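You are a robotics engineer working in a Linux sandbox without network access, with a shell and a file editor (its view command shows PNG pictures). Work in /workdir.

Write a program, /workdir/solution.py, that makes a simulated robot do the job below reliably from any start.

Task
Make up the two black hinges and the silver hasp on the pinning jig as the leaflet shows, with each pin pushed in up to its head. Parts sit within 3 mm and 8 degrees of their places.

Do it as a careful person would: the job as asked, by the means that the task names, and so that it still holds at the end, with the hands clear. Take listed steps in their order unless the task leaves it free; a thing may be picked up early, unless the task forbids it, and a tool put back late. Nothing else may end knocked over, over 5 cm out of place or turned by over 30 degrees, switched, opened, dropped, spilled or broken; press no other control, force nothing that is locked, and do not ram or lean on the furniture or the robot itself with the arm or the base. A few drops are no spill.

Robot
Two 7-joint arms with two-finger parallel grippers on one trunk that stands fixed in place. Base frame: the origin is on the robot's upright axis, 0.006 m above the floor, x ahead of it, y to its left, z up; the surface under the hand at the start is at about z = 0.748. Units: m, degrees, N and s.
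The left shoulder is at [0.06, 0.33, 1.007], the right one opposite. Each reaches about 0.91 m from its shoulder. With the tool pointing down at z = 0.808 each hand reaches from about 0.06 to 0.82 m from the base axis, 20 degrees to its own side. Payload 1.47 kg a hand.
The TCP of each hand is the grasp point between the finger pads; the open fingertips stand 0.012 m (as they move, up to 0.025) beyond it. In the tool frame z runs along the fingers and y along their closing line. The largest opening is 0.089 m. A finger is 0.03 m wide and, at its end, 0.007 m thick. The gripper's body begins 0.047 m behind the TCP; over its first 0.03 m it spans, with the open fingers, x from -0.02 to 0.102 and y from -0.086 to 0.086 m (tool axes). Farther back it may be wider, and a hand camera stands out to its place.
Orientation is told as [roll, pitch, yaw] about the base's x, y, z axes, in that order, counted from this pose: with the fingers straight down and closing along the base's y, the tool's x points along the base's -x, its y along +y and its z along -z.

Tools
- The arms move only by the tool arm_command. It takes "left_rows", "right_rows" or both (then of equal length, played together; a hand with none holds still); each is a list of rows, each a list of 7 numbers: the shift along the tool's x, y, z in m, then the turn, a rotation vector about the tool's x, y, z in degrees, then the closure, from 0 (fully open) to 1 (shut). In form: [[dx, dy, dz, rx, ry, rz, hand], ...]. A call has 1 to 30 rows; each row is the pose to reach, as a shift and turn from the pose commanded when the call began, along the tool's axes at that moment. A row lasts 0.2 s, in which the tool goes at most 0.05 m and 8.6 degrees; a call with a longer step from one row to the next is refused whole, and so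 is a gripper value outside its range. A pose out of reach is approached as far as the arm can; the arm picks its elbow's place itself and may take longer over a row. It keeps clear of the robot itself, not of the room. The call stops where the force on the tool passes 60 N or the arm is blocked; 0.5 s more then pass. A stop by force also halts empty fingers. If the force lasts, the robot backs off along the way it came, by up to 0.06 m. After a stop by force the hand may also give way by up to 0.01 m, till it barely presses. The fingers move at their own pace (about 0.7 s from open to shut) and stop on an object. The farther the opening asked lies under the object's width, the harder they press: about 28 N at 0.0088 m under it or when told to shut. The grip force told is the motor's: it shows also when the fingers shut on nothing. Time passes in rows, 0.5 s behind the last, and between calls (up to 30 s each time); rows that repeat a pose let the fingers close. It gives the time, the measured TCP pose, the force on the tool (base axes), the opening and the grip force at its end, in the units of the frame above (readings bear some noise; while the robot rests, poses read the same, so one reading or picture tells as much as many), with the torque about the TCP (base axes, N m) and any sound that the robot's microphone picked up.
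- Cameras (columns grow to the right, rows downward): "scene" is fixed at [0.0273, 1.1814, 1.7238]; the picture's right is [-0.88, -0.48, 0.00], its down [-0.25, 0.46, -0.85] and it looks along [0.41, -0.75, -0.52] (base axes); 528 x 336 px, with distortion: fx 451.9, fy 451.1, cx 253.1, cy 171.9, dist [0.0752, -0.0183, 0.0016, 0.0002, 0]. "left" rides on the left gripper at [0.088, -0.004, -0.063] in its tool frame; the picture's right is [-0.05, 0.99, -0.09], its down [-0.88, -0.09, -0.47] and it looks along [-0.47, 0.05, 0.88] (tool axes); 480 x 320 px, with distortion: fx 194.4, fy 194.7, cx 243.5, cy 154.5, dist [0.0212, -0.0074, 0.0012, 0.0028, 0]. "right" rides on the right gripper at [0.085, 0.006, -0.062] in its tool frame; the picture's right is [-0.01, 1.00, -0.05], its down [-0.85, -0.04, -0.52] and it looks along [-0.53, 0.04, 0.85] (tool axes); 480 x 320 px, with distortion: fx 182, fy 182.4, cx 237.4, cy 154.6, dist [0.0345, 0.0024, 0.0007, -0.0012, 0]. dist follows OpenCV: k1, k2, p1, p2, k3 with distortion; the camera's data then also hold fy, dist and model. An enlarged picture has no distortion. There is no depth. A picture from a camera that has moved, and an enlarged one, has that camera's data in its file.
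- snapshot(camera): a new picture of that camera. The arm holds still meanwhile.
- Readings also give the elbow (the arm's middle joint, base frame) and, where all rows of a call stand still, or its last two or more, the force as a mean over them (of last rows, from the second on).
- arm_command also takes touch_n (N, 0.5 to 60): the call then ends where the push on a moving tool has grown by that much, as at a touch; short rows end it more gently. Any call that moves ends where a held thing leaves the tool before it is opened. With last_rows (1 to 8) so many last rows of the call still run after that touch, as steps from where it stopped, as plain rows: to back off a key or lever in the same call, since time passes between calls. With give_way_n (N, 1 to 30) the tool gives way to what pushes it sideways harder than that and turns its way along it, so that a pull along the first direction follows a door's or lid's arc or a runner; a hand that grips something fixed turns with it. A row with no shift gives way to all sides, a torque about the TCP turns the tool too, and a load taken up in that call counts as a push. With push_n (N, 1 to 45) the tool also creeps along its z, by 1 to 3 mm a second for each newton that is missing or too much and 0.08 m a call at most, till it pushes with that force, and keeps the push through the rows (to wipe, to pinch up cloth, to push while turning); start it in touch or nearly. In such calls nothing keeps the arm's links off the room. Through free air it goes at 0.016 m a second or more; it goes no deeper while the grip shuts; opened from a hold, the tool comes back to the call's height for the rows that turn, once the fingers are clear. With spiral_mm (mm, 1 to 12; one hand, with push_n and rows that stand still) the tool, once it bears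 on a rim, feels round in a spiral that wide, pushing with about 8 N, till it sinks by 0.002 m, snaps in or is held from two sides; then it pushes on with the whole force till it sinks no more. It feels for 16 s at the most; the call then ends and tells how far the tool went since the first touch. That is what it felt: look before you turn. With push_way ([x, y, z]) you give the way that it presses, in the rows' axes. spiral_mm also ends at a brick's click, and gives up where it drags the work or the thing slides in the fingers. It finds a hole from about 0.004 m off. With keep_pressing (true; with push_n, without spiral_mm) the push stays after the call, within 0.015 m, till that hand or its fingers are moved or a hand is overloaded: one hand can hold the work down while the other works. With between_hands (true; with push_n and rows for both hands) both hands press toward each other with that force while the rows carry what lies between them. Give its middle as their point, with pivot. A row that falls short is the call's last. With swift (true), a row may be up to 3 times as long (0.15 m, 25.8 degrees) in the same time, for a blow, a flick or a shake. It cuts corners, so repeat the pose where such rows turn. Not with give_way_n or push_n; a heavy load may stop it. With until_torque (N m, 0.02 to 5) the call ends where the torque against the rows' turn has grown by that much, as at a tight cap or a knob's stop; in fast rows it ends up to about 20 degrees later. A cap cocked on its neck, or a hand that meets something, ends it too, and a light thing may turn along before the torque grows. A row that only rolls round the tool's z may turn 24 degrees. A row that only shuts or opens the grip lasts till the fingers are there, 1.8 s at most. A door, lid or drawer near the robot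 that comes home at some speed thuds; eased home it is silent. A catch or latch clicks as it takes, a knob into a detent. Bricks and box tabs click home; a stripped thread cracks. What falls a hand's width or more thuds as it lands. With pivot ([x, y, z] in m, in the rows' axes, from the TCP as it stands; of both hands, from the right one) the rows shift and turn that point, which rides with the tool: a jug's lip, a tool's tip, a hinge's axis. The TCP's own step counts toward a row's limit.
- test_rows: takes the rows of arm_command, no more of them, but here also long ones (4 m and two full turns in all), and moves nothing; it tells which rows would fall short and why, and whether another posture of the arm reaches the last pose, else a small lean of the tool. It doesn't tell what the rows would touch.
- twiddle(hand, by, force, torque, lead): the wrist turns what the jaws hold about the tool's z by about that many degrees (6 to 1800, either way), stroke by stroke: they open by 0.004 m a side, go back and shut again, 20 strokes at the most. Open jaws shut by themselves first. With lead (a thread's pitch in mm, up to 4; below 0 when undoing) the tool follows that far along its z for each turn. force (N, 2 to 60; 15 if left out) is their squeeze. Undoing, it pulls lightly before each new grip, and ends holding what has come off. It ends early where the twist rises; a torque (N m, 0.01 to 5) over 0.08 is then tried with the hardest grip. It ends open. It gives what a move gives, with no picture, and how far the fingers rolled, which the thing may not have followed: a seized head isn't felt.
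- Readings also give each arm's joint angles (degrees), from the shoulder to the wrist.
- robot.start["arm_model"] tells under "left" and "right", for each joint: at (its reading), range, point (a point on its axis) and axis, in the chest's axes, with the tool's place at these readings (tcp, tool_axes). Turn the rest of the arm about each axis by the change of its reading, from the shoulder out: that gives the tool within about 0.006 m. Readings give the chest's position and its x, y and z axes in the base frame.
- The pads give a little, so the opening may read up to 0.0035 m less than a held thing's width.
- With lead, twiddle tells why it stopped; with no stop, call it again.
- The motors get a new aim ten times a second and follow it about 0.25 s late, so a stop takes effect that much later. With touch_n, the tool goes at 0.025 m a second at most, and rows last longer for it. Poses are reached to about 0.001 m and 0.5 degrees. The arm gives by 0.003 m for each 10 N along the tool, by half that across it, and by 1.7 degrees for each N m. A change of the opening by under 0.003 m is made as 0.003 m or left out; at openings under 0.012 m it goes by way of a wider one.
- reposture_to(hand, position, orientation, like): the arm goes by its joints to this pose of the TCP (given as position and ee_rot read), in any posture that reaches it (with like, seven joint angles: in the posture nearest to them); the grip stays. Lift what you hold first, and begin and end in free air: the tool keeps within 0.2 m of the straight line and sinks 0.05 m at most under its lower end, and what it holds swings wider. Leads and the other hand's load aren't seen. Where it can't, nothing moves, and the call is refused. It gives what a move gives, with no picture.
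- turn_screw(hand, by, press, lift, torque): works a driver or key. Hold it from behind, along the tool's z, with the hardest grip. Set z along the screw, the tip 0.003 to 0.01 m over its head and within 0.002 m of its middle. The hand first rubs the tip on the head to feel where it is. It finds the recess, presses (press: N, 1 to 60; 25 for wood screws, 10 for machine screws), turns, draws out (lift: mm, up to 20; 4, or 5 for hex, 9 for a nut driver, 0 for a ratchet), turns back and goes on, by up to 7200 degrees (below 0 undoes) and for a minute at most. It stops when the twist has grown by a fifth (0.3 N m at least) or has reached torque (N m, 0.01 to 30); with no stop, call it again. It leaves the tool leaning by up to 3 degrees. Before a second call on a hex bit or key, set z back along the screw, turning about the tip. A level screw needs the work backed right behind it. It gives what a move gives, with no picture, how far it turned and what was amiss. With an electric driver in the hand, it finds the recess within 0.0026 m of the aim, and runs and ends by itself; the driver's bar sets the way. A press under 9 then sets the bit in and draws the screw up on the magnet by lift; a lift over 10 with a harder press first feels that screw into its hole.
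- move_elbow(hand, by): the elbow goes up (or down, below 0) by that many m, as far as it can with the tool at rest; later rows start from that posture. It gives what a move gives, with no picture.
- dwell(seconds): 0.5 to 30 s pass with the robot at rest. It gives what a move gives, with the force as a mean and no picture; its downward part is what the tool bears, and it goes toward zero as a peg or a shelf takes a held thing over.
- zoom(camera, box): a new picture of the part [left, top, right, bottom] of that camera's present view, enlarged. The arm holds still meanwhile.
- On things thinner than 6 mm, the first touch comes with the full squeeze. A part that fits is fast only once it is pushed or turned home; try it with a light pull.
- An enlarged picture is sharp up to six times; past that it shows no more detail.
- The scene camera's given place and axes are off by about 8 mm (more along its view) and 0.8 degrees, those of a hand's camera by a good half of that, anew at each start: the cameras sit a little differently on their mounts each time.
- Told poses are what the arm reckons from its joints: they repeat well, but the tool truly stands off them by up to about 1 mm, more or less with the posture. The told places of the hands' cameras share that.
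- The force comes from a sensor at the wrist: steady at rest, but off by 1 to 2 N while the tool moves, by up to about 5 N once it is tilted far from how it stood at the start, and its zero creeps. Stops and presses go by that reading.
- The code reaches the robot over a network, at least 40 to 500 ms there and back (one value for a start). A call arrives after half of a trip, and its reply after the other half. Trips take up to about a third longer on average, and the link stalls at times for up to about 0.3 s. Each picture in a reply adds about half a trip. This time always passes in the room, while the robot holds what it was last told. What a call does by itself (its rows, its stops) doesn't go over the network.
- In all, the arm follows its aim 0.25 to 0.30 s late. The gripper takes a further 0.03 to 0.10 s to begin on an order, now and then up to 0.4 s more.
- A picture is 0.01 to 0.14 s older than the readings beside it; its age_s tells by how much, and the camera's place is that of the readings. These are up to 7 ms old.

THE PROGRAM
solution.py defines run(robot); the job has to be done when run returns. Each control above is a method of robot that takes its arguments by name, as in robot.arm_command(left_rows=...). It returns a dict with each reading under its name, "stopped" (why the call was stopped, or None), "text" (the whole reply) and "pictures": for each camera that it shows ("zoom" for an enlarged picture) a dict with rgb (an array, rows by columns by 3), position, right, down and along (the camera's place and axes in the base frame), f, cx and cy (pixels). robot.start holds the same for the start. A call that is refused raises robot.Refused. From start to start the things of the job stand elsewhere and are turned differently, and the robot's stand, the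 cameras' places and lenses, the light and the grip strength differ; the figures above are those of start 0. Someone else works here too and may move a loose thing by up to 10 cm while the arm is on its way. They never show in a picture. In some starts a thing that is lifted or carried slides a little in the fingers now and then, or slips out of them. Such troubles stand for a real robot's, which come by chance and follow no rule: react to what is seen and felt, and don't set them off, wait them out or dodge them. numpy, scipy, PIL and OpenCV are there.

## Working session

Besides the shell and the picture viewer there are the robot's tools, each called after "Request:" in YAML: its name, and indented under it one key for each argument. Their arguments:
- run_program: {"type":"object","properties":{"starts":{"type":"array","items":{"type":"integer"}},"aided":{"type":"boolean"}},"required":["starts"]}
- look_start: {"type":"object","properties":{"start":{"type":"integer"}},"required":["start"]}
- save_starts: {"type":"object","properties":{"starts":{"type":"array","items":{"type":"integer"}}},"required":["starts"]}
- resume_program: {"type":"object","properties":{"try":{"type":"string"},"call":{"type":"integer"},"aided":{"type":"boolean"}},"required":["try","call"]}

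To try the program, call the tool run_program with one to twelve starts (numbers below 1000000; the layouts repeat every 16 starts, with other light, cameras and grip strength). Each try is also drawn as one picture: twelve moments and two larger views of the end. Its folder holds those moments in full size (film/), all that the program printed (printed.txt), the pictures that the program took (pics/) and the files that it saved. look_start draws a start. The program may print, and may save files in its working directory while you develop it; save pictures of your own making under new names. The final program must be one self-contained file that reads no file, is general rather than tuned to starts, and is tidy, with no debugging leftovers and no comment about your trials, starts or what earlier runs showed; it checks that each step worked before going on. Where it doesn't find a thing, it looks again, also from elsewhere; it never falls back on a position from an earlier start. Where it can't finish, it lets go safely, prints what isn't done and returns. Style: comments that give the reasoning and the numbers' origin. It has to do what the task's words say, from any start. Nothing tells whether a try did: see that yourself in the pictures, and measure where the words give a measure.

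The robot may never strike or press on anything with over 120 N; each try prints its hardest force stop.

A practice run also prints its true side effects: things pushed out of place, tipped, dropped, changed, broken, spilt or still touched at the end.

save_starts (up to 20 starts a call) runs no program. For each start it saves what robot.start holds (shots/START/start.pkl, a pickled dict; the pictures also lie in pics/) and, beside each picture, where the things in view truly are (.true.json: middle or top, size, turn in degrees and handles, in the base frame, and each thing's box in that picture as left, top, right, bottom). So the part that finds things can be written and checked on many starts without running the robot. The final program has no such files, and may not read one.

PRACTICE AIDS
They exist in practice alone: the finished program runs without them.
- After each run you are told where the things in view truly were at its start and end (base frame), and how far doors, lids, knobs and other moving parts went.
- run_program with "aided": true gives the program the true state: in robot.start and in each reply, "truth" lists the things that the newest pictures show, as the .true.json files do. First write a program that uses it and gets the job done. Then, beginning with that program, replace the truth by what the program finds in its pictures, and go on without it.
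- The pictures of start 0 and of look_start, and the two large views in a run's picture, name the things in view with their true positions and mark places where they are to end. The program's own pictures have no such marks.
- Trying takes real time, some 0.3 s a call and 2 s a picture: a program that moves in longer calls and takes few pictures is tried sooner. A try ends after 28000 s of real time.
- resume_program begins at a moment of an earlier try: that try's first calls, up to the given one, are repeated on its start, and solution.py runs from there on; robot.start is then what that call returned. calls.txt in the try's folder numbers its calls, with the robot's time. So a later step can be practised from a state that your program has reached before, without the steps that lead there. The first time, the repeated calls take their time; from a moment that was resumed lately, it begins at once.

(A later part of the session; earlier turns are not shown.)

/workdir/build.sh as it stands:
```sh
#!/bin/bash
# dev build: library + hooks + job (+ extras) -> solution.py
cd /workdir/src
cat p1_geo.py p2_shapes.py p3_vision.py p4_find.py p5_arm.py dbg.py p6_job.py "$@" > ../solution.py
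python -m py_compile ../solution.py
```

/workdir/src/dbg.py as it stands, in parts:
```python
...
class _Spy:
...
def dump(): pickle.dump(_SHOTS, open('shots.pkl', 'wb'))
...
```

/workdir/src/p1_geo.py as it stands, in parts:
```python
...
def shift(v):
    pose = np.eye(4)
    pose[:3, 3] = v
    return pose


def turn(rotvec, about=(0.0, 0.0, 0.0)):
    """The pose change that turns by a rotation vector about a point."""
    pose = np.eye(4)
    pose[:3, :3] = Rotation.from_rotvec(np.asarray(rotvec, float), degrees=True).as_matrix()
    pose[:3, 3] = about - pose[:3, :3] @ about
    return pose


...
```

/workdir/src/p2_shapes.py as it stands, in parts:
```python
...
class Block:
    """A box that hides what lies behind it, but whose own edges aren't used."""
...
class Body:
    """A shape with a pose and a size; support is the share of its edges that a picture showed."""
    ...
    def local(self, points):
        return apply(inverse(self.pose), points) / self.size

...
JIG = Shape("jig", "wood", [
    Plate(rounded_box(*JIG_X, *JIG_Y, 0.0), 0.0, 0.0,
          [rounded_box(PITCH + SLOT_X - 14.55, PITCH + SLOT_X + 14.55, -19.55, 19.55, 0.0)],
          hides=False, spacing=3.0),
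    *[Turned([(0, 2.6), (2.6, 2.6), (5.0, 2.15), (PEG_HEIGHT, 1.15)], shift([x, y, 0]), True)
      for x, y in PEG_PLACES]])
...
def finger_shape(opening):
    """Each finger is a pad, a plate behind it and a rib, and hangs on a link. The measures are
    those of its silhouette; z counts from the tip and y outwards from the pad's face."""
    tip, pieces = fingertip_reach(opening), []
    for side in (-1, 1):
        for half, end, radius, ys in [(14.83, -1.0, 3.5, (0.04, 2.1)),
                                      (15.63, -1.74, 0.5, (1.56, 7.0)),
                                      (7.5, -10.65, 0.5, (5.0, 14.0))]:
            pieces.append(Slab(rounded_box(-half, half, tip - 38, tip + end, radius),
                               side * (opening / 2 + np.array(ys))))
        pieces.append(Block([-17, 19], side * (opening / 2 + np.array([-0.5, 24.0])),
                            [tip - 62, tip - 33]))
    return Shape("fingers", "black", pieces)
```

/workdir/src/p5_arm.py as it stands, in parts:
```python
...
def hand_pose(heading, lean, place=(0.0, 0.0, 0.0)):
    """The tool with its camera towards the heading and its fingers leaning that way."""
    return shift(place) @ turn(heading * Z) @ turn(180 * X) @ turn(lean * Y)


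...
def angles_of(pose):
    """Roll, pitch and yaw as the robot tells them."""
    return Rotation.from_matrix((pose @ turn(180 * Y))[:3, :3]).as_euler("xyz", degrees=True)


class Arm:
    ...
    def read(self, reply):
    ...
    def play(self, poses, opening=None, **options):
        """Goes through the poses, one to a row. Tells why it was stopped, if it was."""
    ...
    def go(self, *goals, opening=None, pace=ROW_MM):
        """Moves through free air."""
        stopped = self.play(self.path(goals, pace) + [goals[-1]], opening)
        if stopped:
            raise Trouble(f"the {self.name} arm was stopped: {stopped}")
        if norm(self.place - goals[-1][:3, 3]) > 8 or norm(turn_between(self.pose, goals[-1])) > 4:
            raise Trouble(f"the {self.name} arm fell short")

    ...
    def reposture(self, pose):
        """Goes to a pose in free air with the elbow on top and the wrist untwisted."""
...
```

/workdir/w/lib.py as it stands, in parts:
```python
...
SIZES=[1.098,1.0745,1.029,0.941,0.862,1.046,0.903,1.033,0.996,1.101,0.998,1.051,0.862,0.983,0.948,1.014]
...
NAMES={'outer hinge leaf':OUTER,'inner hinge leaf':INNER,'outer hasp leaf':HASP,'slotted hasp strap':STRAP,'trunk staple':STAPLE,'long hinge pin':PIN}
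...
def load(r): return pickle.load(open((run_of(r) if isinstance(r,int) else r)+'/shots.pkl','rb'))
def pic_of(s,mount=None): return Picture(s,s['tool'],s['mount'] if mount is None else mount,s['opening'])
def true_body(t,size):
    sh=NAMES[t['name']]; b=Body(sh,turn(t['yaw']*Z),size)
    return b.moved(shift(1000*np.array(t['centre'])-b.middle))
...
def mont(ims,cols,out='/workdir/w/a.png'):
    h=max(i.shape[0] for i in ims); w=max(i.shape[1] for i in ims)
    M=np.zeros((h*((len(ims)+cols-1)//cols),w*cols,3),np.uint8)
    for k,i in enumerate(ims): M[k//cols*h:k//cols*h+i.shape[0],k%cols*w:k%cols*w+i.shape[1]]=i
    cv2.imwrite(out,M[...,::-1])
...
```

View /workdir/w/a.png

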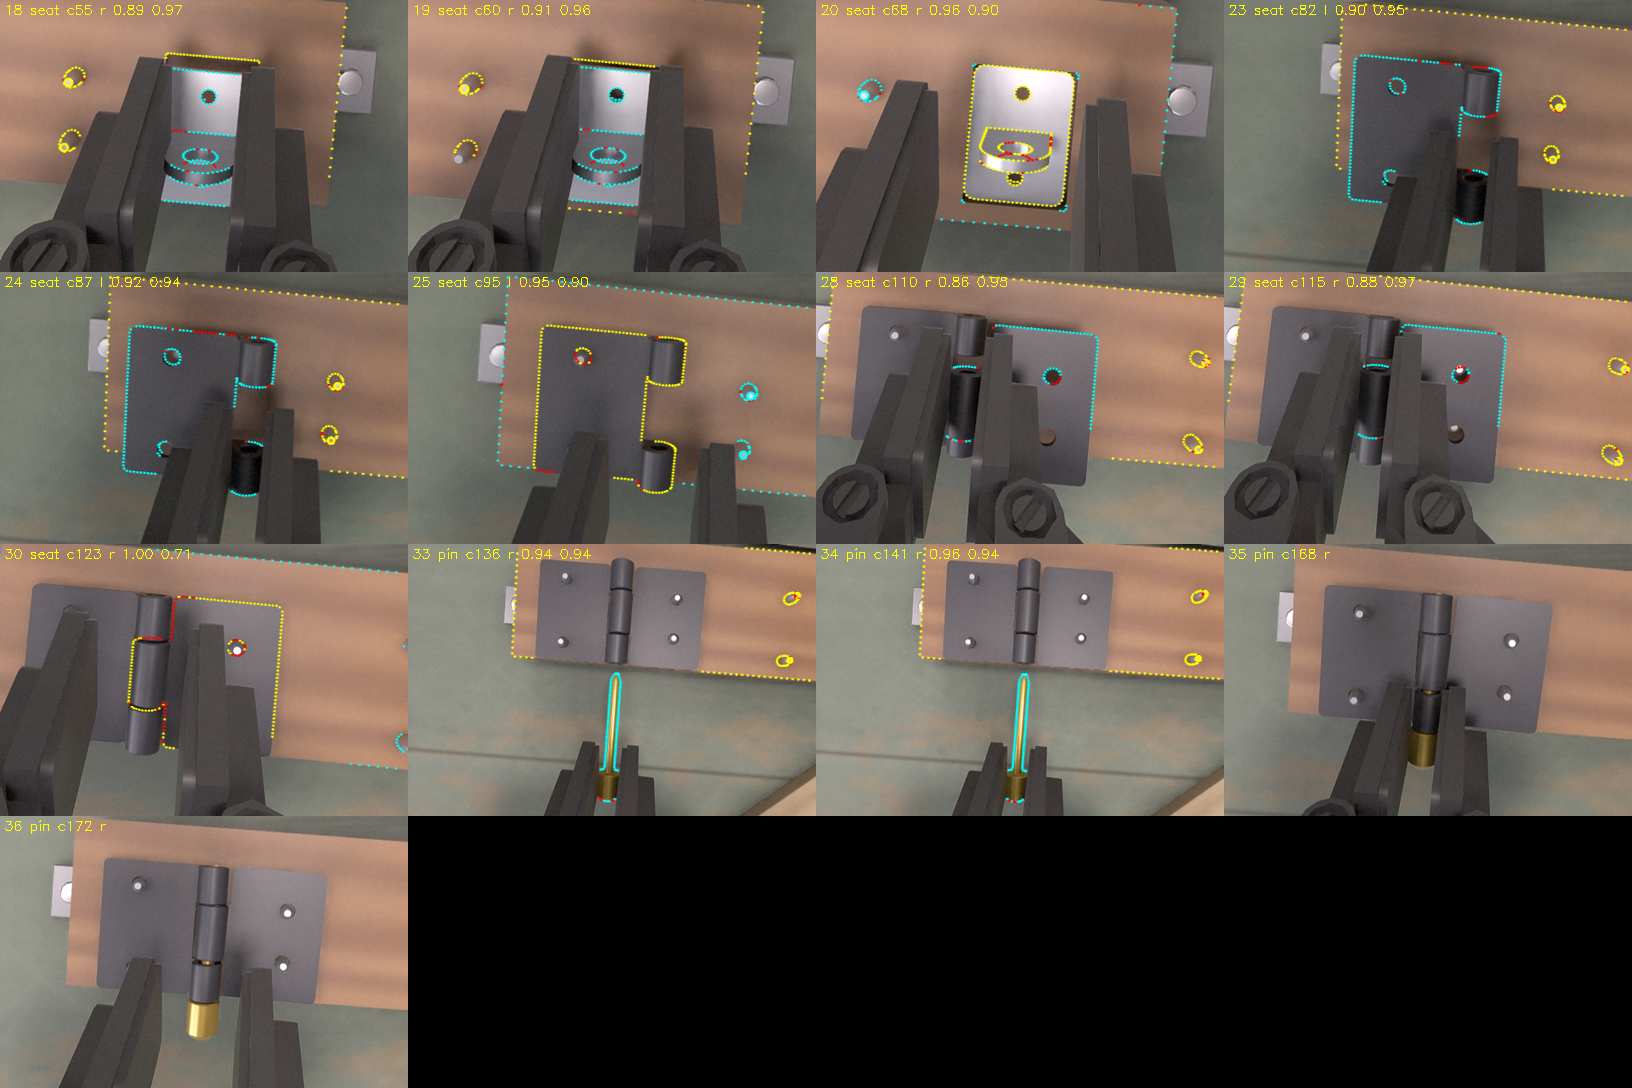

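```bash
cd /workdir; cat > src/t1.py <<'E'
def run(robot):
    robot=_Spy(robot); R=Arm(robot,'right'); out=[]
    R.reposture(hand_pose(0,20,[600,-300,1000])); p0=hand_pose(-8,27,[700,-200,850]); R.go(p0)
    def rec(k): out.append((k,R.aim,R.pose,_STATE['reply']['right_position'],_STATE['reply']['right_ee_rot']))
    for k,ax in enumerate((X,Y,Z)):
        for i in range(12): R.play([shift(0.25*i*ax)@p0]*2); rec(k)
    for k,ax in enumerate((X,Y,Z)):
        for i in range(9): R.play([turn(0.125*i*ax,p0[:3,3])@p0]*2); rec(3+k)
    rng=np.random.default_rng(0)
    for i in range(25): R.go(shift(rng.normal(0,8,3))@turn(rng.normal(0,2,3),p0[:3,3])@p0); rec(6)
    pickle.dump(out,open('q.pkl','wb'))
E
./build.sh t1.py
```

```text
(no output)
```

Request:
run_program:
  starts: [22]
  aided: true

```text
start 22: the program ran to its end; ended at 93 s after 90 calls; force stops 0; side effects: none; picture: runs/011_start22/film.png
truly, at the start (base frame, m): outer hinge leaf middle [0.641, 0.228, 0.748], turned -146.0 degrees; inner hinge leaf middle [0.583, -0.262, 0.748], turned -87.0 degrees; long hinge pin middle [0.557, -0.014, 0.749], turned -58.0 degrees; outer hinge leaf middle [0.578, 0.185, 0.748], turned -146.0 degrees; inner hinge leaf middle [0.587, -0.34, 0.748], turned -87.0 degrees; long hinge pin middle [0.576, -0.045, 0.749], turned -58.0 degrees; outer hasp leaf middle [0.705, 0.27, 0.748], turned -146.0 degrees; slotted hasp strap middle [0.593, -0.443, 0.748], turned -87.0 degrees; long hinge pin middle [0.596, -0.077, 0.749], turned -58.0 degrees; trunk staple middle [0.512, -0.315, 0.735], turned 134.0 degrees; outer leaf board middle [0.643, 0.229, 0.733], turned -146.0 degrees; pin board middle [0.592, -0.068, 0.737], turned -58.0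 degrees; large thumb nut middle [0.633, 0.424, 0.739], turned -107.0 degrees; inner leaf board middle [0.588, -0.362, 0.733], turned -87.0 degrees; large thumb nut middle [0.648, 0.472, 0.739], turned -107.0 degrees; back stop middle [0.71, 0.477, 0.747], turned -107.0 degrees
truly, at the end (base frame, m): outer hinge leaf middle [0.641, 0.228, 0.748], turned -146.0 degrees; inner hinge leaf middle [0.583, -0.262, 0.748], turned -87.0 degrees; long hinge pin middle [0.557, -0.014, 0.749], turned -58.0 degrees; outer hinge leaf middle [0.578, 0.185, 0.748], turned -146.0 degrees; inner hinge leaf middle [0.587, -0.34, 0.748], turned -87.0 degrees; long hinge pin middle [0.576, -0.045, 0.749], turned -58.0 degrees; outer hasp leaf middle [0.705, 0.27, 0.748], turned -146.0 degrees; slotted hasp strap middle [0.593, -0.443, 0.748], turned -87.0 degrees; long hinge pin middle [0.596, -0.077, 0.749], turned -58.0 degrees; leaflet middle [0.849, -0.17, 0.847], turned -99.0 degrees; pin board middle [0.592, -0.068, 0.737], turned -58.0 degrees; inner leaf board middle [0.588, -0.362, 0.733], turned -87.0 degrees; outer leaf board middle [0.643, 0.229, 0.733], turned -146.0 degrees; large thumb nut middle [0.633, 0.424, 0.739], turned -107.0 degrees; large thumb nut middle [0.648, 0.472, 0.739], turned -107.0 degrees; back stop middle [0.71, 0.477, 0.747], turned -107.0 degrees
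```

```bash
cd /workdir/w; python - <<'E'
from lib import *
o=pickle.load(open(sorted(glob.glob('../runs/*_start22'))[-1]+'/q.pkl','rb'))
for j,(k,a,p,pos,rot) in enumerate(o):
    if k in (0,2,4) or k==6 and j%3==0: print(k,a[:3,3],angles_of(a),'->',p[:3,3],rot)
E
```

```text
0 [ 700. -200.  850.] [  0.  27. 172.] -> [ 699.5 -199.2  849.2] [0.1, 26.8, 172.2]
0 [ 700.25 -200.    850.  ] [  0.  27. 172.] -> [ 699.5 -199.2  849.1] [0.1, 26.8, 172.2]
0 [ 700.5 -200.   850. ] [  0.  27. 172.] -> [ 699.5 -199.2  849.1] [0.1, 26.8, 172.2]
0 [ 700.75 -200.    850.  ] [  0.  27. 172.] -> [ 700.1 -200.1  849. ] [0.1, 26.8, 172.2]
0 [ 701. -200.  850.] [  0.  27. 172.] -> [ 700.1 -200.1  849. ] [0.1, 26.8, 172.2]
0 [ 701.25 -200.    850.  ] [  0.  27. 172.] -> [ 701.1 -199.7  849.1] [0.1, 26.8, 172.2]
0 [ 701.5 -200.   850. ] [  0.  27. 172.] -> [ 701.1 -199.7  849.1] [0.1, 26.8, 172.2]
0 [ 701.75 -200.    850.  ] [  0.  27. 172.] -> [ 701.1 -199.7  849.1] [0.1, 26.8, 172.2]
0 [ 702. -200.  850.] [  0.  27. 172.] -> [ 701.1 -199.7  849.1] [0.1, 26.8, 172.2]
0 [ 702.25 -200.    850.  ] [  0.  27. 172.] -> [ 701.7 -200.2  849. ] [0.1, 26.8, 172.2]
0 [ 702.5 -200.   850. ] [  0.  27. 172.] -> [ 701.7 -200.3  849. ] [0.1, 26.8, 172.2]
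0 [ 702.75 -200.    850.  ] [  0.  27. 172.] -> [ 702.2 -199.6  849.2] [0.1, 26.8, 172.2]
2 [ 700. -200.  850.] [  0.  27. 172.] -> [ 699.5 -200.3  849.6] [0.1, 26.8, 172.2]
2 [ 700.   -200.    850.25] [  0.  27. 172.] -> [ 699.5 -200.2  849.5] [0.1, 26.8, 172.2]
2 [ 700.  -200.   850.5] [  0.  27. 172.] -> [ 699.5 -200.2  849.5] [0.1, 26.8, 172.2]
2 [ 700.   -200.    850.75] [  0.  27. 172.] -> [ 699.5 -200.2  849.5] [0.1, 26.8, 172.2]
2 [ 700. -200.  851.] [  0.  27. 172.] -> [ 699.4 -200.3  850.7] [0.1, 26.8, 172.2]
2 [ 700.   -200.    851.25] [  0.  27. 172.] -> [ 699.4 -200.3  850.6] [0.1, 26.8, 172.2]
2 [ 700.  -200.   851.5] [  0.  27. 172.] -> [ 699.4 -200.3  850.6] [0.1, 26.8, 172.2]
2 [ 700.   -200.    851.75] [  0.  27. 172.] -> [ 699.4 -200.3  850.6] [0.1, 26.8, 172.2]
2 [ 700. -200.  852.] [  0.  27. 172.] -> [ 699.4 -200.3  850.6] [0.1, 26.8, 172.2]
2 [ 700.   -200.    852.25] [  0.  27. 172.] -> [ 699.4 -200.3  851.6] [0.1, 26.8, 172.2]
2 [ 700.  -200.   852.5] [  0.  27. 172.] -> [ 699.4 -200.3  851.5] [0.1, 26.8, 172.2]
2 [ 700.   -200.    852.75] [  0.  27. 172.] -> [ 699.4 -200.3  851.5] [0.1, 26.8, 172.2]
4 [ 700. -200.  850.] [  0.  27. 172.] -> [ 700.3 -200.6  849.4] [-0.3, 26.8, 172.0]
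4 [ 700. -200.  850.] [  0.02  26.88 172.01] -> [ 700.3 -200.5  849.5] [-0.3, 26.8, 172.0]
4 [ 700. -200.  850.] [  0.04  26.75 172.02] -> [ 700.3 -200.5  849.4] [-0.3, 26.8, 172.0]
4 [ 700. -200.  850.] [  0.06  26.63 172.03] -> [ 700.4 -200.5  849.5] [0.1, 26.4, 172.2]
4 [ 700. -200.  850.] [  0.08  26.5  172.04] -> [ 700.3 -200.5  849.5] [0.1, 26.4, 172.2]
4 [ 700. -200.  850.] [  0.1   26.38 172.04] -> [ 700.4 -200.5  849.5] [0.1, 26.4, 172.2]
4 [ 700. -200.  850.] [  0.12  26.26 172.05] -> [ 700.3 -200.4  849.5] [0.1, 26.4, 172.2]
4 [ 700. -200.  850.] [  0.14  26.13 172.06] -> [ 700.4 -200.5  849.5] [0.1, 26.4, 172.2]
4 [ 700. -200.  850.] [  0.15  26.01 172.07] -> [ 700.2 -200.5  849.1] [0.1, 25.7, 172.2]
6 [ 701.01 -201.06  855.12] [ -0.4   28.03 172.54] -> [ 700.5 -201.4  853.7] [-0.4, 27.9, 172.5]
6 [ 703.29 -191.66  848.97] [ -3.27  27.92 171.2 ] -> [ 702.7 -192.4  848.1] [-3.3, 28.0, 171.2]
6 [ 694.77 -201.04  856.27] [ -3.72  29.12 173.28] -> [ 694.1 -201.4  855.9] [-3.5, 29.2, 173.5]
6 [ 689.69 -196.84  853.44] [ -1.98  29.12 169.74] -> [ 689.3 -197.5  852.9] [-1.9, 29.0, 169.7]
6 [ 708.03 -204.94  864.58] [  2.8   28.61 175.18] -> [ 707.5 -205.2  864.3] [2.9, 28.6, 175.5]
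6 [ 697.7  -187.4   846.54] [  1.7   26.67 174.83] -> [ 697.9 -187.9  846.1] [1.6, 26.8, 174.8]
6 [ 682.   -196.91  845.35] [ -0.27  27.12 172.28] -> [ 681.2 -197.1  844.9] [-0.3, 27.1, 172.4]
6 [ 688.62 -197.93  845.45] [  2.02  29.33 173.49] -> [ 687.8 -197.9  844.3] [2.1, 29.3, 173.5]
6 [ 702.56 -202.87  834.79] [  0.03  28.62 174.17] -> [ 702.5 -203.4  834.1] [0.0, 28.5, 174.1]
```

```bash
cd /workdir
python - <<'E'
s=open('src/p2_shapes.py').read()
s=s.replace('''        pieces.append(Block([-17, 19], side * (opening / 2 + np.array([-0.5, 24.0])),
                            [tip - 62, tip - 33]))
''','''        for half, end, ys in [(15.0, -36.0, (0.0, 7.0)), (14.0, -36.0, (5.0, 18.5))]:
            pieces.append(Block([-half, half], side * (opening / 2 + np.array(ys)),
                                [tip - 70, tip + end]))
''')
open('src/p2_shapes.py','w').write(s)
E
cd w; cat > t15.py <<'E'
from lib import *
S=load('/workdir/runs/010_start22'); ims=[]
for i in (18,28,30,0,1,8):
    p=pic_of(S[i],S[-1]['mount'] if S[i]['hand']=='right' else S[23]['mount']); im=(255*(p.rgb/255)**0.6).astype(np.uint8); im[(p.clearance>0)&(p.clearance<1.2)]=(255,0,0); ims.append(im)
mont(ims,3)
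J=pickle.load(open('jigs.pkl','rb'))
for n in J:
    jig=Body(JIG,*J[n]); T={}
    for s in load(n)[:11]:
        for t in s['truth']:
            if t['name'] in NAMES: T[t['name'],tuple(t['centre'])]=true_body(t,SIZES[n%16])
    for k,x in enumerate((-115,0,115)):
        for t in T.values():
            l=jig.local(t.corners); m=(abs(l[:,0]-x)<20)&(l[:,1]>-100)
            if m.any(): print(n,'hinge',k,t.shape.name,'top %.1f'%l[m,2].max(),'y %.0f'%l[m,1].max())
E
python t15.py
```

```text
17 hinge 1 pin top -5.7 y -94
18 hinge 0 hasp strap top -10.5 y -84
20 hinge 0 staple top -5.9 y -50
21 hinge 1 pin top -3.9 y -76
25 hinge 1 pin top -0.6 y -72
26 hinge 1 pin top -3.8 y -91
27 hinge 0 hasp strap top -5.8 y -79
28 hinge 0 outer hasp leaf top -3.6 y -91
29 hinge 1 pin top -7.1 y -72
29 hinge 1 pin top -7.1 y -86
```

View /workdir/w/a.png

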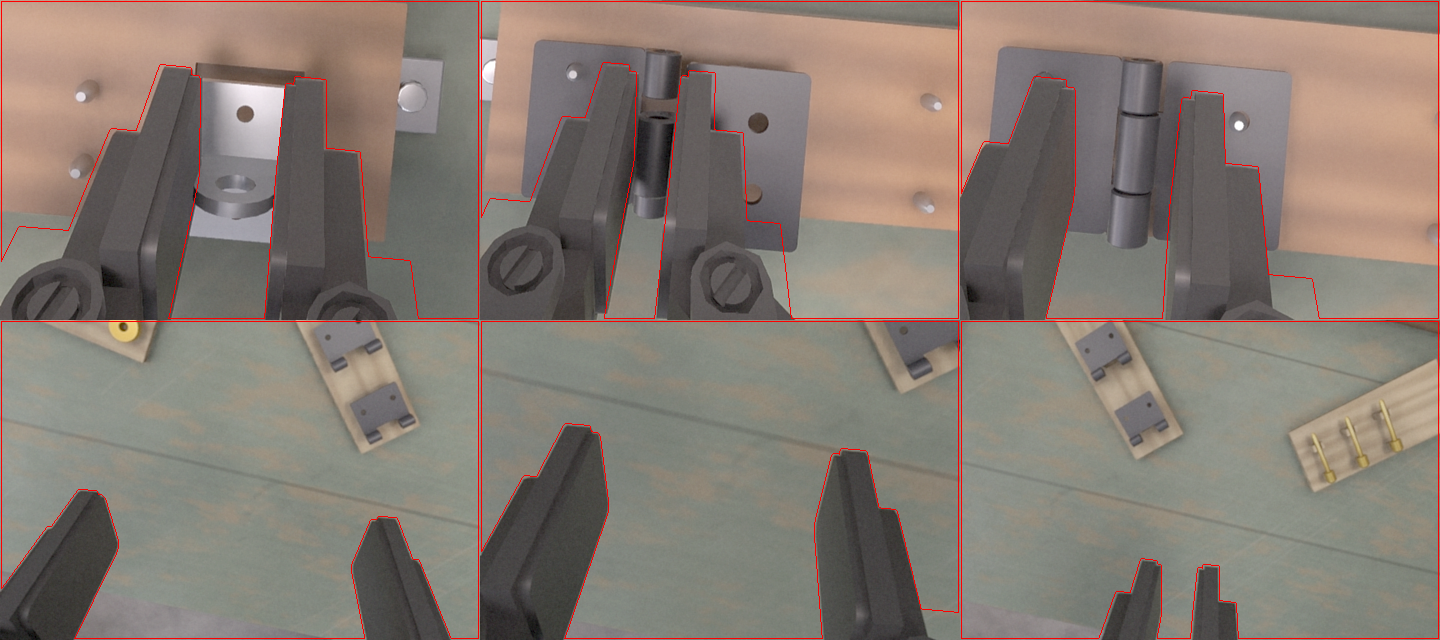

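```bash
cd /workdir && cat build.sh && wc -l src/*.py && cat src/p1_geo.py src/p2_shapes.py
```

```text
#!/bin/bash
# dev build: library + hooks + job (+ extras) -> solution.py
cd /workdir/src
cat p1_geo.py p2_shapes.py p3_vision.py p4_find.py p5_arm.py dbg.py p6_job.py "$@" > ../solution.py
python -m py_compile ../solution.py
   23 src/base0.py
   66 src/base1.py
   40 src/collect.py
   40 src/dbg.py
   40 src/meas.py
   29 src/meas2.py
   84 src/meas_lib.py
   11 src/mont.py
   68 src/p1_geo.py
  258 src/p2_shapes.py
  247 src/p3_vision.py
  169 src/p4_find.py
  176 src/p5_arm.py
  260 src/p6_job.py
   15 src/show.py
   11 src/t1.py
 1537 total
import itertools

import cv2
import numpy as np
from scipy.spatial.transform import Rotation

# ---------------------------------------------------------------------------------------------
# Geometry. Lengths are in mm, angles in degrees, poses are 4 x 4 matrices in the base frame.
# ---------------------------------------------------------------------------------------------

X, Y, Z = np.eye(3)


def unit(v):
    return v / np.maximum(np.linalg.norm(v, axis=-1, keepdims=True), 1e-12)


def wrap(angle):
    return (angle + 180.0) % 360.0 - 180.0


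def bearing(v):
    return np.degrees(np.arctan2(v[1], v[0]))


def shift(v):
    pose = np.eye(4)
    pose[:3, 3] = v
    return pose


def turn(rotvec, about=(0.0, 0.0, 0.0)):
    """The pose change that turns by a rotation vector about a point."""
    pose = np.eye(4)
    pose[:3, :3] = Rotation.from_rotvec(np.asarray(rotvec, float), degrees=True).as_matrix()
    pose[:3, 3] = about - pose[:3, :3] @ about
    return pose


def turn_between(a, b):
    """The rotation vector (base axes) that takes the axes of pose a to those of pose b."""
    return Rotation.from_matrix(b[:3, :3] @ a[:3, :3].T).as_rotvec(degrees=True)


def swing(a, b):
    """The shortest rotation vector that takes direction a to direction b."""
    axis = np.cross(a, b)
    return unit(axis) * np.degrees(np.arctan2(np.linalg.norm(axis), a @ b))


def apply(pose, points):
    return np.asarray(points, float) @ pose[:3, :3].T + pose[:3, 3]


def inverse(pose):
    return np.linalg.inv(pose)


def norm(v):
    return float(np.linalg.norm(v))


def spread(reach, step):
    """Evenly spaced values from -reach to reach, with 0 among them."""
    count = int(np.ceil(reach / step))
    return np.linspace(-reach, reach, 2 * count + 1)


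# ---------------------------------------------------------------------------------------------
# Shapes. The kit comes in different sizes, but all of it grows by one factor. Its measures are
# given for size 1, at which a leaf is 50 mm wide; they are the proportions that enlarged
# pictures of the parts show. The factor itself is measured on the jig at each start.
# ---------------------------------------------------------------------------------------------

SHEET = 2.4                       # thickness of all plates, and depth of the jig's pocket
KNUCKLE = 5.7                     # outer radius of a knuckle, and height of its axis
LEAF_LENGTH, LEAF_HALF = 42.0, 25.0
HOLE_X, OUTER_HOLE_Y, INNER_HOLE_Y = 28.0, 16.0, 10.0
PEG_HEIGHT = 7.0
PITCH = 115.0                     # from one hinge axis to the next on the jig
SLOT_X = 70.0                     # from the hasp's axis to its slot, and so to the staple
LOOP_HALF, LOOP_TOP = 9.0, 26.4   # the staple's upright loop
PIN_LENGTH, HEAD_LENGTH, HEAD_RADIUS = 51.0, 13.7, 5.8
NO_EDGES = np.zeros((0, 3)), np.zeros((0, 3))


def rounded_box(x0, x1, y0, y1, radius):
    """An anticlockwise outline; radius is one value, or one for each corner from (x1, y1) on."""
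    points = []
    corners = [(x1, y1, 1, 1), (x0, y1, -1, 1), (x0, y0, -1, -1), (x1, y0, 1, -1)]
    for i, ((x, y, sx, sy), r) in enumerate(zip(corners, np.broadcast_to(radius, 4))):
        angles = np.radians(90 * i + np.linspace(0, 90, 13))
        points.append(np.c_[x - sx * r + r * np.cos(angles), y - sy * r + r * np.sin(angles)])
    return np.vstack(points)


def ring(x, y, radius):
    return rounded_box(x - radius, x + radius, y - radius, y + radius, radius)


def along_outline(outline, spacing):
    """Evenly spaced points on a closed outline, with their tangents."""
    closed = np.vstack([outline, outline[:1]])
    run = np.r_[0, np.cumsum(np.linalg.norm(np.diff(closed, axis=0), axis=1) + 1e-9)]
    count = max(12, int(run[-1] / spacing))
    marks = (np.arange(count) + 0.5) * run[-1] / count

    def at(s):
        return np.column_stack([np.interp(s, run, column) for column in closed.T])

    return at(marks), unit(at(marks + 0.2) - at(marks - 0.2))


class Plate:
    """A convex outline with holes, between two heights of its own frame."""

    def __init__(self, outline, low, high, holes=(), frame=np.eye(4), hides=True, spacing=1.2):
        loops = [along_outline(outline, spacing)] + [along_outline(h[::-1], 1.0) for h in holes]
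        self.points, self.tangents = (np.vstack(part) for part in zip(*loops))
        self.low, self.high, self.frame, self.hides = low, high, frame, hides
        self.hull = apply(frame, [[*p, z] for p in outline[::2] for z in (low, high)])

    def edges(self, eye, blur, dark):
        """Points and tangents of the edges seen from eye.

        A wall that is seen has two edges. Where they lie closer than blur, they merge into the
        stronger one: the outer one for a dark part, the rim of the face for a bright one.
        """
        eye = apply(inverse(self.frame), eye)
        near, far = (self.high, self.low) if eye[2] > self.low else (self.low, self.high)
        flat = np.zeros(len(self.points))
        rim, foot = np.c_[self.points, flat + near], np.c_[self.points, flat + far]
        tangents = np.c_[self.tangents, flat]
        wall = (np.cross(tangents, Z) * unit(eye - rim)).sum(1) * (self.high - self.low)
        merged = (wall > 0) & (wall < blur)
        use_rim = ~(merged & dark)
        use_foot = (wall >= blur) | (merged & dark)
        return (apply(self.frame, np.vstack([rim[use_rim], foot[use_foot]])),
                np.vstack([tangents[use_rim], tangents[use_foot]]) @ self.frame[:3, :3].T)


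class Turned:
    """A convex solid of revolution about the z of its own frame; profile lists (z, radius)."""

    hides = True

    def __init__(self, profile, frame, bright_end=False):
        self.profile, self.frame, self.bright_end = np.array(profile, float), frame, bright_end
        angles = np.radians(np.arange(0, 360, 20))
        self.hull = apply(frame, [[r * np.cos(a), r * np.sin(a), z]
                                  for z, r in profile for a in angles])

    def edges(self, eye, blur, dark):
        """Points and anticlockwise tangents of the outline seen from eye, and of a bright end."""
        eye = apply(inverse(self.frame), eye)
        steps = unit(np.diff(self.profile, axis=0))
        faces = np.vstack([[-1, 0], np.c_[-steps[:, 1], steps[:, 0]], [1, 0]])
        points, tangents = [], []
        for i, (z, r) in enumerate(self.profile):
            angles = np.linspace(0, 2 * np.pi, max(12, int(6 * r)), endpoint=False)
            radial = np.c_[np.cos(angles), np.sin(angles), 0 * angles]
            circle = r * radial + z * Z
            before, after = (((f[0] * Z + f[1] * radial) * (eye - circle)).sum(1) > 0
                             for f in faces[i:i + 2])
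            keep = before != after
            if self.bright_end and i == len(steps):
                keep |= after
            points.append(circle[keep])
            tangents.append(np.cross(Z, radial)[keep])
        for (z0, r0), (z1, r1) in zip(self.profile, self.profile[1:]):
            cosine = (r0 + (r1 - r0) / (z1 - z0) * (eye[2] - z0)) / max(norm(eye[:2]), 1e-6)
            count = int((z1 - z0) / 1.0)
            if abs(cosine) < 1 and count:
                for angle in np.arctan2(eye[1], eye[0]) + np.arccos(cosine) * np.array([1, -1]):
                    radial = np.array([np.cos(angle), np.sin(angle), 0])
                    a, b = r0 * radial + z0 * Z, r1 * radial + z1 * Z
                    points.append(a + np.outer((np.arange(count) + 0.5) / count, b - a))
                    tangents.append(np.tile(unit(b - a), (count, 1)))
        points, tangents = np.vstack(points), np.vstack(tangents)
        outward = points - Z * self.profile[[0, -1], 0].mean()
        tangents *= np.sign((np.cross(tangents, eye - points) * outward).sum(1, keepdims=True))
        return apply(self.frame, points), tangents @ self.frame[:3, :3].T


class Block:
    """A box that hides what lies behind it, but whose own edges aren't used."""

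    hides = True

    def __init__(self, xs, ys, zs):
        self.hull = np.array(list(itertools.product(xs, ys, zs)), float)

    def edges(self, eye, blur, dark):
        return NO_EDGES


class Slab:
    """A convex outline in x and z, between two values of y, that shows only its silhouette."""

    hides = True

    def __init__(self, outline, ys):
        self.hull = np.array([[x, y, z] for x, z in outline[::2] for y in ys])

    def edges(self, eye, blur, dark):
        rays = self.hull - eye
        rays = apply(turn(swing(rays.mean(0), Z)), rays)
        order = cv2.convexHull(np.float32(rays[:, :2] / rays[:, 2:]), returnPoints=False)
        return along_outline(self.hull[order.ravel()], 0.5)


class Shape:
    def __init__(self, name, colour, pieces):
        self.name, self.colour, self.pieces = name, colour, pieces
        self.hull = np.vstack([piece.hull for piece in pieces])
        self.middle = (self.hull.min(0) + self.hull.max(0)) / 2


class Body:
    """A shape with a pose and a size; support is the share of its edges that a picture showed."""

    def __init__(self, shape, pose, size=1.0, support=0.0):
        self.shape, self.pose, self.size, self.support = shape, pose, size, support

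    def at(self, points):
        return apply(self.pose, self.size * np.asarray(points, float))

    def local(self, points):
        return apply(inverse(self.pose), points) / self.size

    def moved(self, change):
        return Body(self.shape, change @ self.pose, self.size, self.support)

    def covers(self, point, margin):
        """Whether the point lies within the margin of the body, as seen from above."""
        half = np.ptp(self.shape.hull, axis=0) / 2 + margin / self.size
        return bool((np.abs(self.local(point) - self.shape.middle) < half)[:2].all())

    def overlaps(self, other):
        return self.covers(other.middle, 8.0) or other.covers(self.middle, 8.0)

    @property
    def middle(self):
        return self.at(self.shape.middle)

    @property
    def corners(self):
        return self.at(self.shape.hull)


# Every part's axes are those of the jig once the part is in its place: x along the jig towards
# the pocket, y the way the pins go in, z up. A leaf's origin lies under the middle of its
# hinge axis, the staple's under its middle, a pin's on its axis where the head begins.
ALONG_Y = turn([-90, 0, 0])
UPRIGHT = turn([90, 0, 0])


def leaf_shape(name, colour, side, length, half_width, hole_y, knuckles, slots=()):
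    x0, x1 = sorted([6.3 * side, length * side])
    holes = [ring(HOLE_X * side, y, 2.9) for y in (-hole_y, hole_y)] + list(slots)
    pieces = [Plate(rounded_box(x0, x1, -half_width, half_width, 2.0), 0.0, SHEET, holes)]
    for y0, y1 in knuckles:
        profile = [(y0, KNUCKLE - 0.5), (y0 + 0.5, KNUCKLE), (y1 - 0.5, KNUCKLE),
                   (y1, KNUCKLE - 0.5)]
        pieces.append(Turned(profile, shift([0, 0, KNUCKLE]) @ ALONG_Y))
        pieces.append(Block([2.0 * side, 8.0 * side], [y0 + 0.5, y1 - 0.5], [0.0, SHEET]))
    return Shape(name, colour, pieces)


END_KNUCKLES, MIDDLE_KNUCKLE = [(-LEAF_HALF, -11.2), (11.2, LEAF_HALF)], [(-10.3, 10.3)]
OUTER = leaf_shape("outer hinge leaf", "black", -1, LEAF_LENGTH, LEAF_HALF, OUTER_HOLE_Y,
                   END_KNUCKLES)
HASP = leaf_shape("outer hasp leaf", "silver", -1, LEAF_LENGTH, LEAF_HALF, OUTER_HOLE_Y,
                  END_KNUCKLES)
INNER = leaf_shape("inner hinge leaf", "black", 1, LEAF_LENGTH, LEAF_HALF, INNER_HOLE_Y,
                   MIDDLE_KNUCKLE)
STRAP = leaf_shape("hasp strap", "silver", 1, 94.0, 17.0, INNER_HOLE_Y, MIDDLE_KNUCKLE,
                   [rounded_box(SLOT_X - 10.2, SLOT_X + 10.2, -2.4, 2.4, 0.0)])
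STAPLE = Shape("staple", "silver", [
    Plate(rounded_box(-14, 14, -19, 19, 3.0), 0.0, SHEET, [ring(0, y, 2.1) for y in (-12, 12)],
          hides=False),
    Plate(rounded_box(-LOOP_HALF, LOOP_HALF, SHEET, LOOP_TOP, [LOOP_HALF, LOOP_HALF, 0, 0]),
          -1.5, 1.5, [ring(0, LOOP_TOP - LOOP_HALF, 4.3)], UPRIGHT)])
PIN = Shape("pin", "brass", [
    Turned([(-HEAD_LENGTH, 3.85), (-11.6, HEAD_RADIUS), (-0.5, HEAD_RADIUS), (0, 5.3)], ALONG_Y),
    Turned([(0, 2.45), (47.4, 2.45), (PIN_LENGTH, 1.0)], ALONG_Y)])

# The jig's origin lies on its top, under the middle hinge. Its near side is flush with the
# leaves, so that the pins' heads hang free.
JIG_X, JIG_Y, JIG_HEIGHT = (-170.0, 225.0), (-LEAF_HALF, 40.0), 32.0
PEG_PLACES = [(joint * PITCH + x, side * y) for joint in (-1, 0, 1) for side in (-1, 1)
              for x, y in ((-HOLE_X, OUTER_HOLE_Y), (HOLE_X, INNER_HOLE_Y))]
JIG = Shape("jig", "wood", [
    Plate(rounded_box(*JIG_X, *JIG_Y, 0.0), 0.0, 0.0,
          [rounded_box(PITCH + SLOT_X - 14.55, PITCH + SLOT_X + 14.55, -19.55, 19.55, 0.0)],
          hides=False, spacing=3.0),
    *[Turned([(0, 2.6), (2.6, 2.6), (5.0, 2.15), (PEG_HEIGHT, 1.15)], shift([x, y, 0]), True)
      for x, y in PEG_PLACES]])

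# The fingers, in the tool frame.
FULL_OPENING = 88.9
PAD_HALF, FINGER_THICKNESS = 15.0, 7.0


def fingertip_reach(opening):
    """How far the tips stand beyond the TCP: they swing on links 55 mm long, from the 12 mm of
    the open hand to 25 mm at the most, as the robot's description has it."""
    return np.sqrt(55.0 ** 2 - (opening / 2 - 9.0) ** 2) - 30.0


def finger_shape(opening):
    """Each finger is a pad, a plate behind it and a rib, and hangs on a link. The measures are
    those of its silhouette; z counts from the tip and y outwards from the pad's face."""
    tip, pieces = fingertip_reach(opening), []
    for side in (-1, 1):
        for half, end, radius, ys in [(14.83, -1.0, 3.5, (0.04, 2.1)),
                                      (15.63, -1.74, 0.5, (1.56, 7.0)),
                                      (7.5, -10.65, 0.5, (5.0, 14.0))]:
            pieces.append(Slab(rounded_box(-half, half, tip - 38, tip + end, radius),
                               side * (opening / 2 + np.array(ys))))
        for half, end, ys in [(15.0, -36.0, (0.0, 7.0)), (14.0, -36.0, (5.0, 18.5))]:
            pieces.append(Block([-half, half], side * (opening / 2 + np.array(ys)),
                                [tip - 70, tip + end]))
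    return Shape("fingers", "black", pieces)
```

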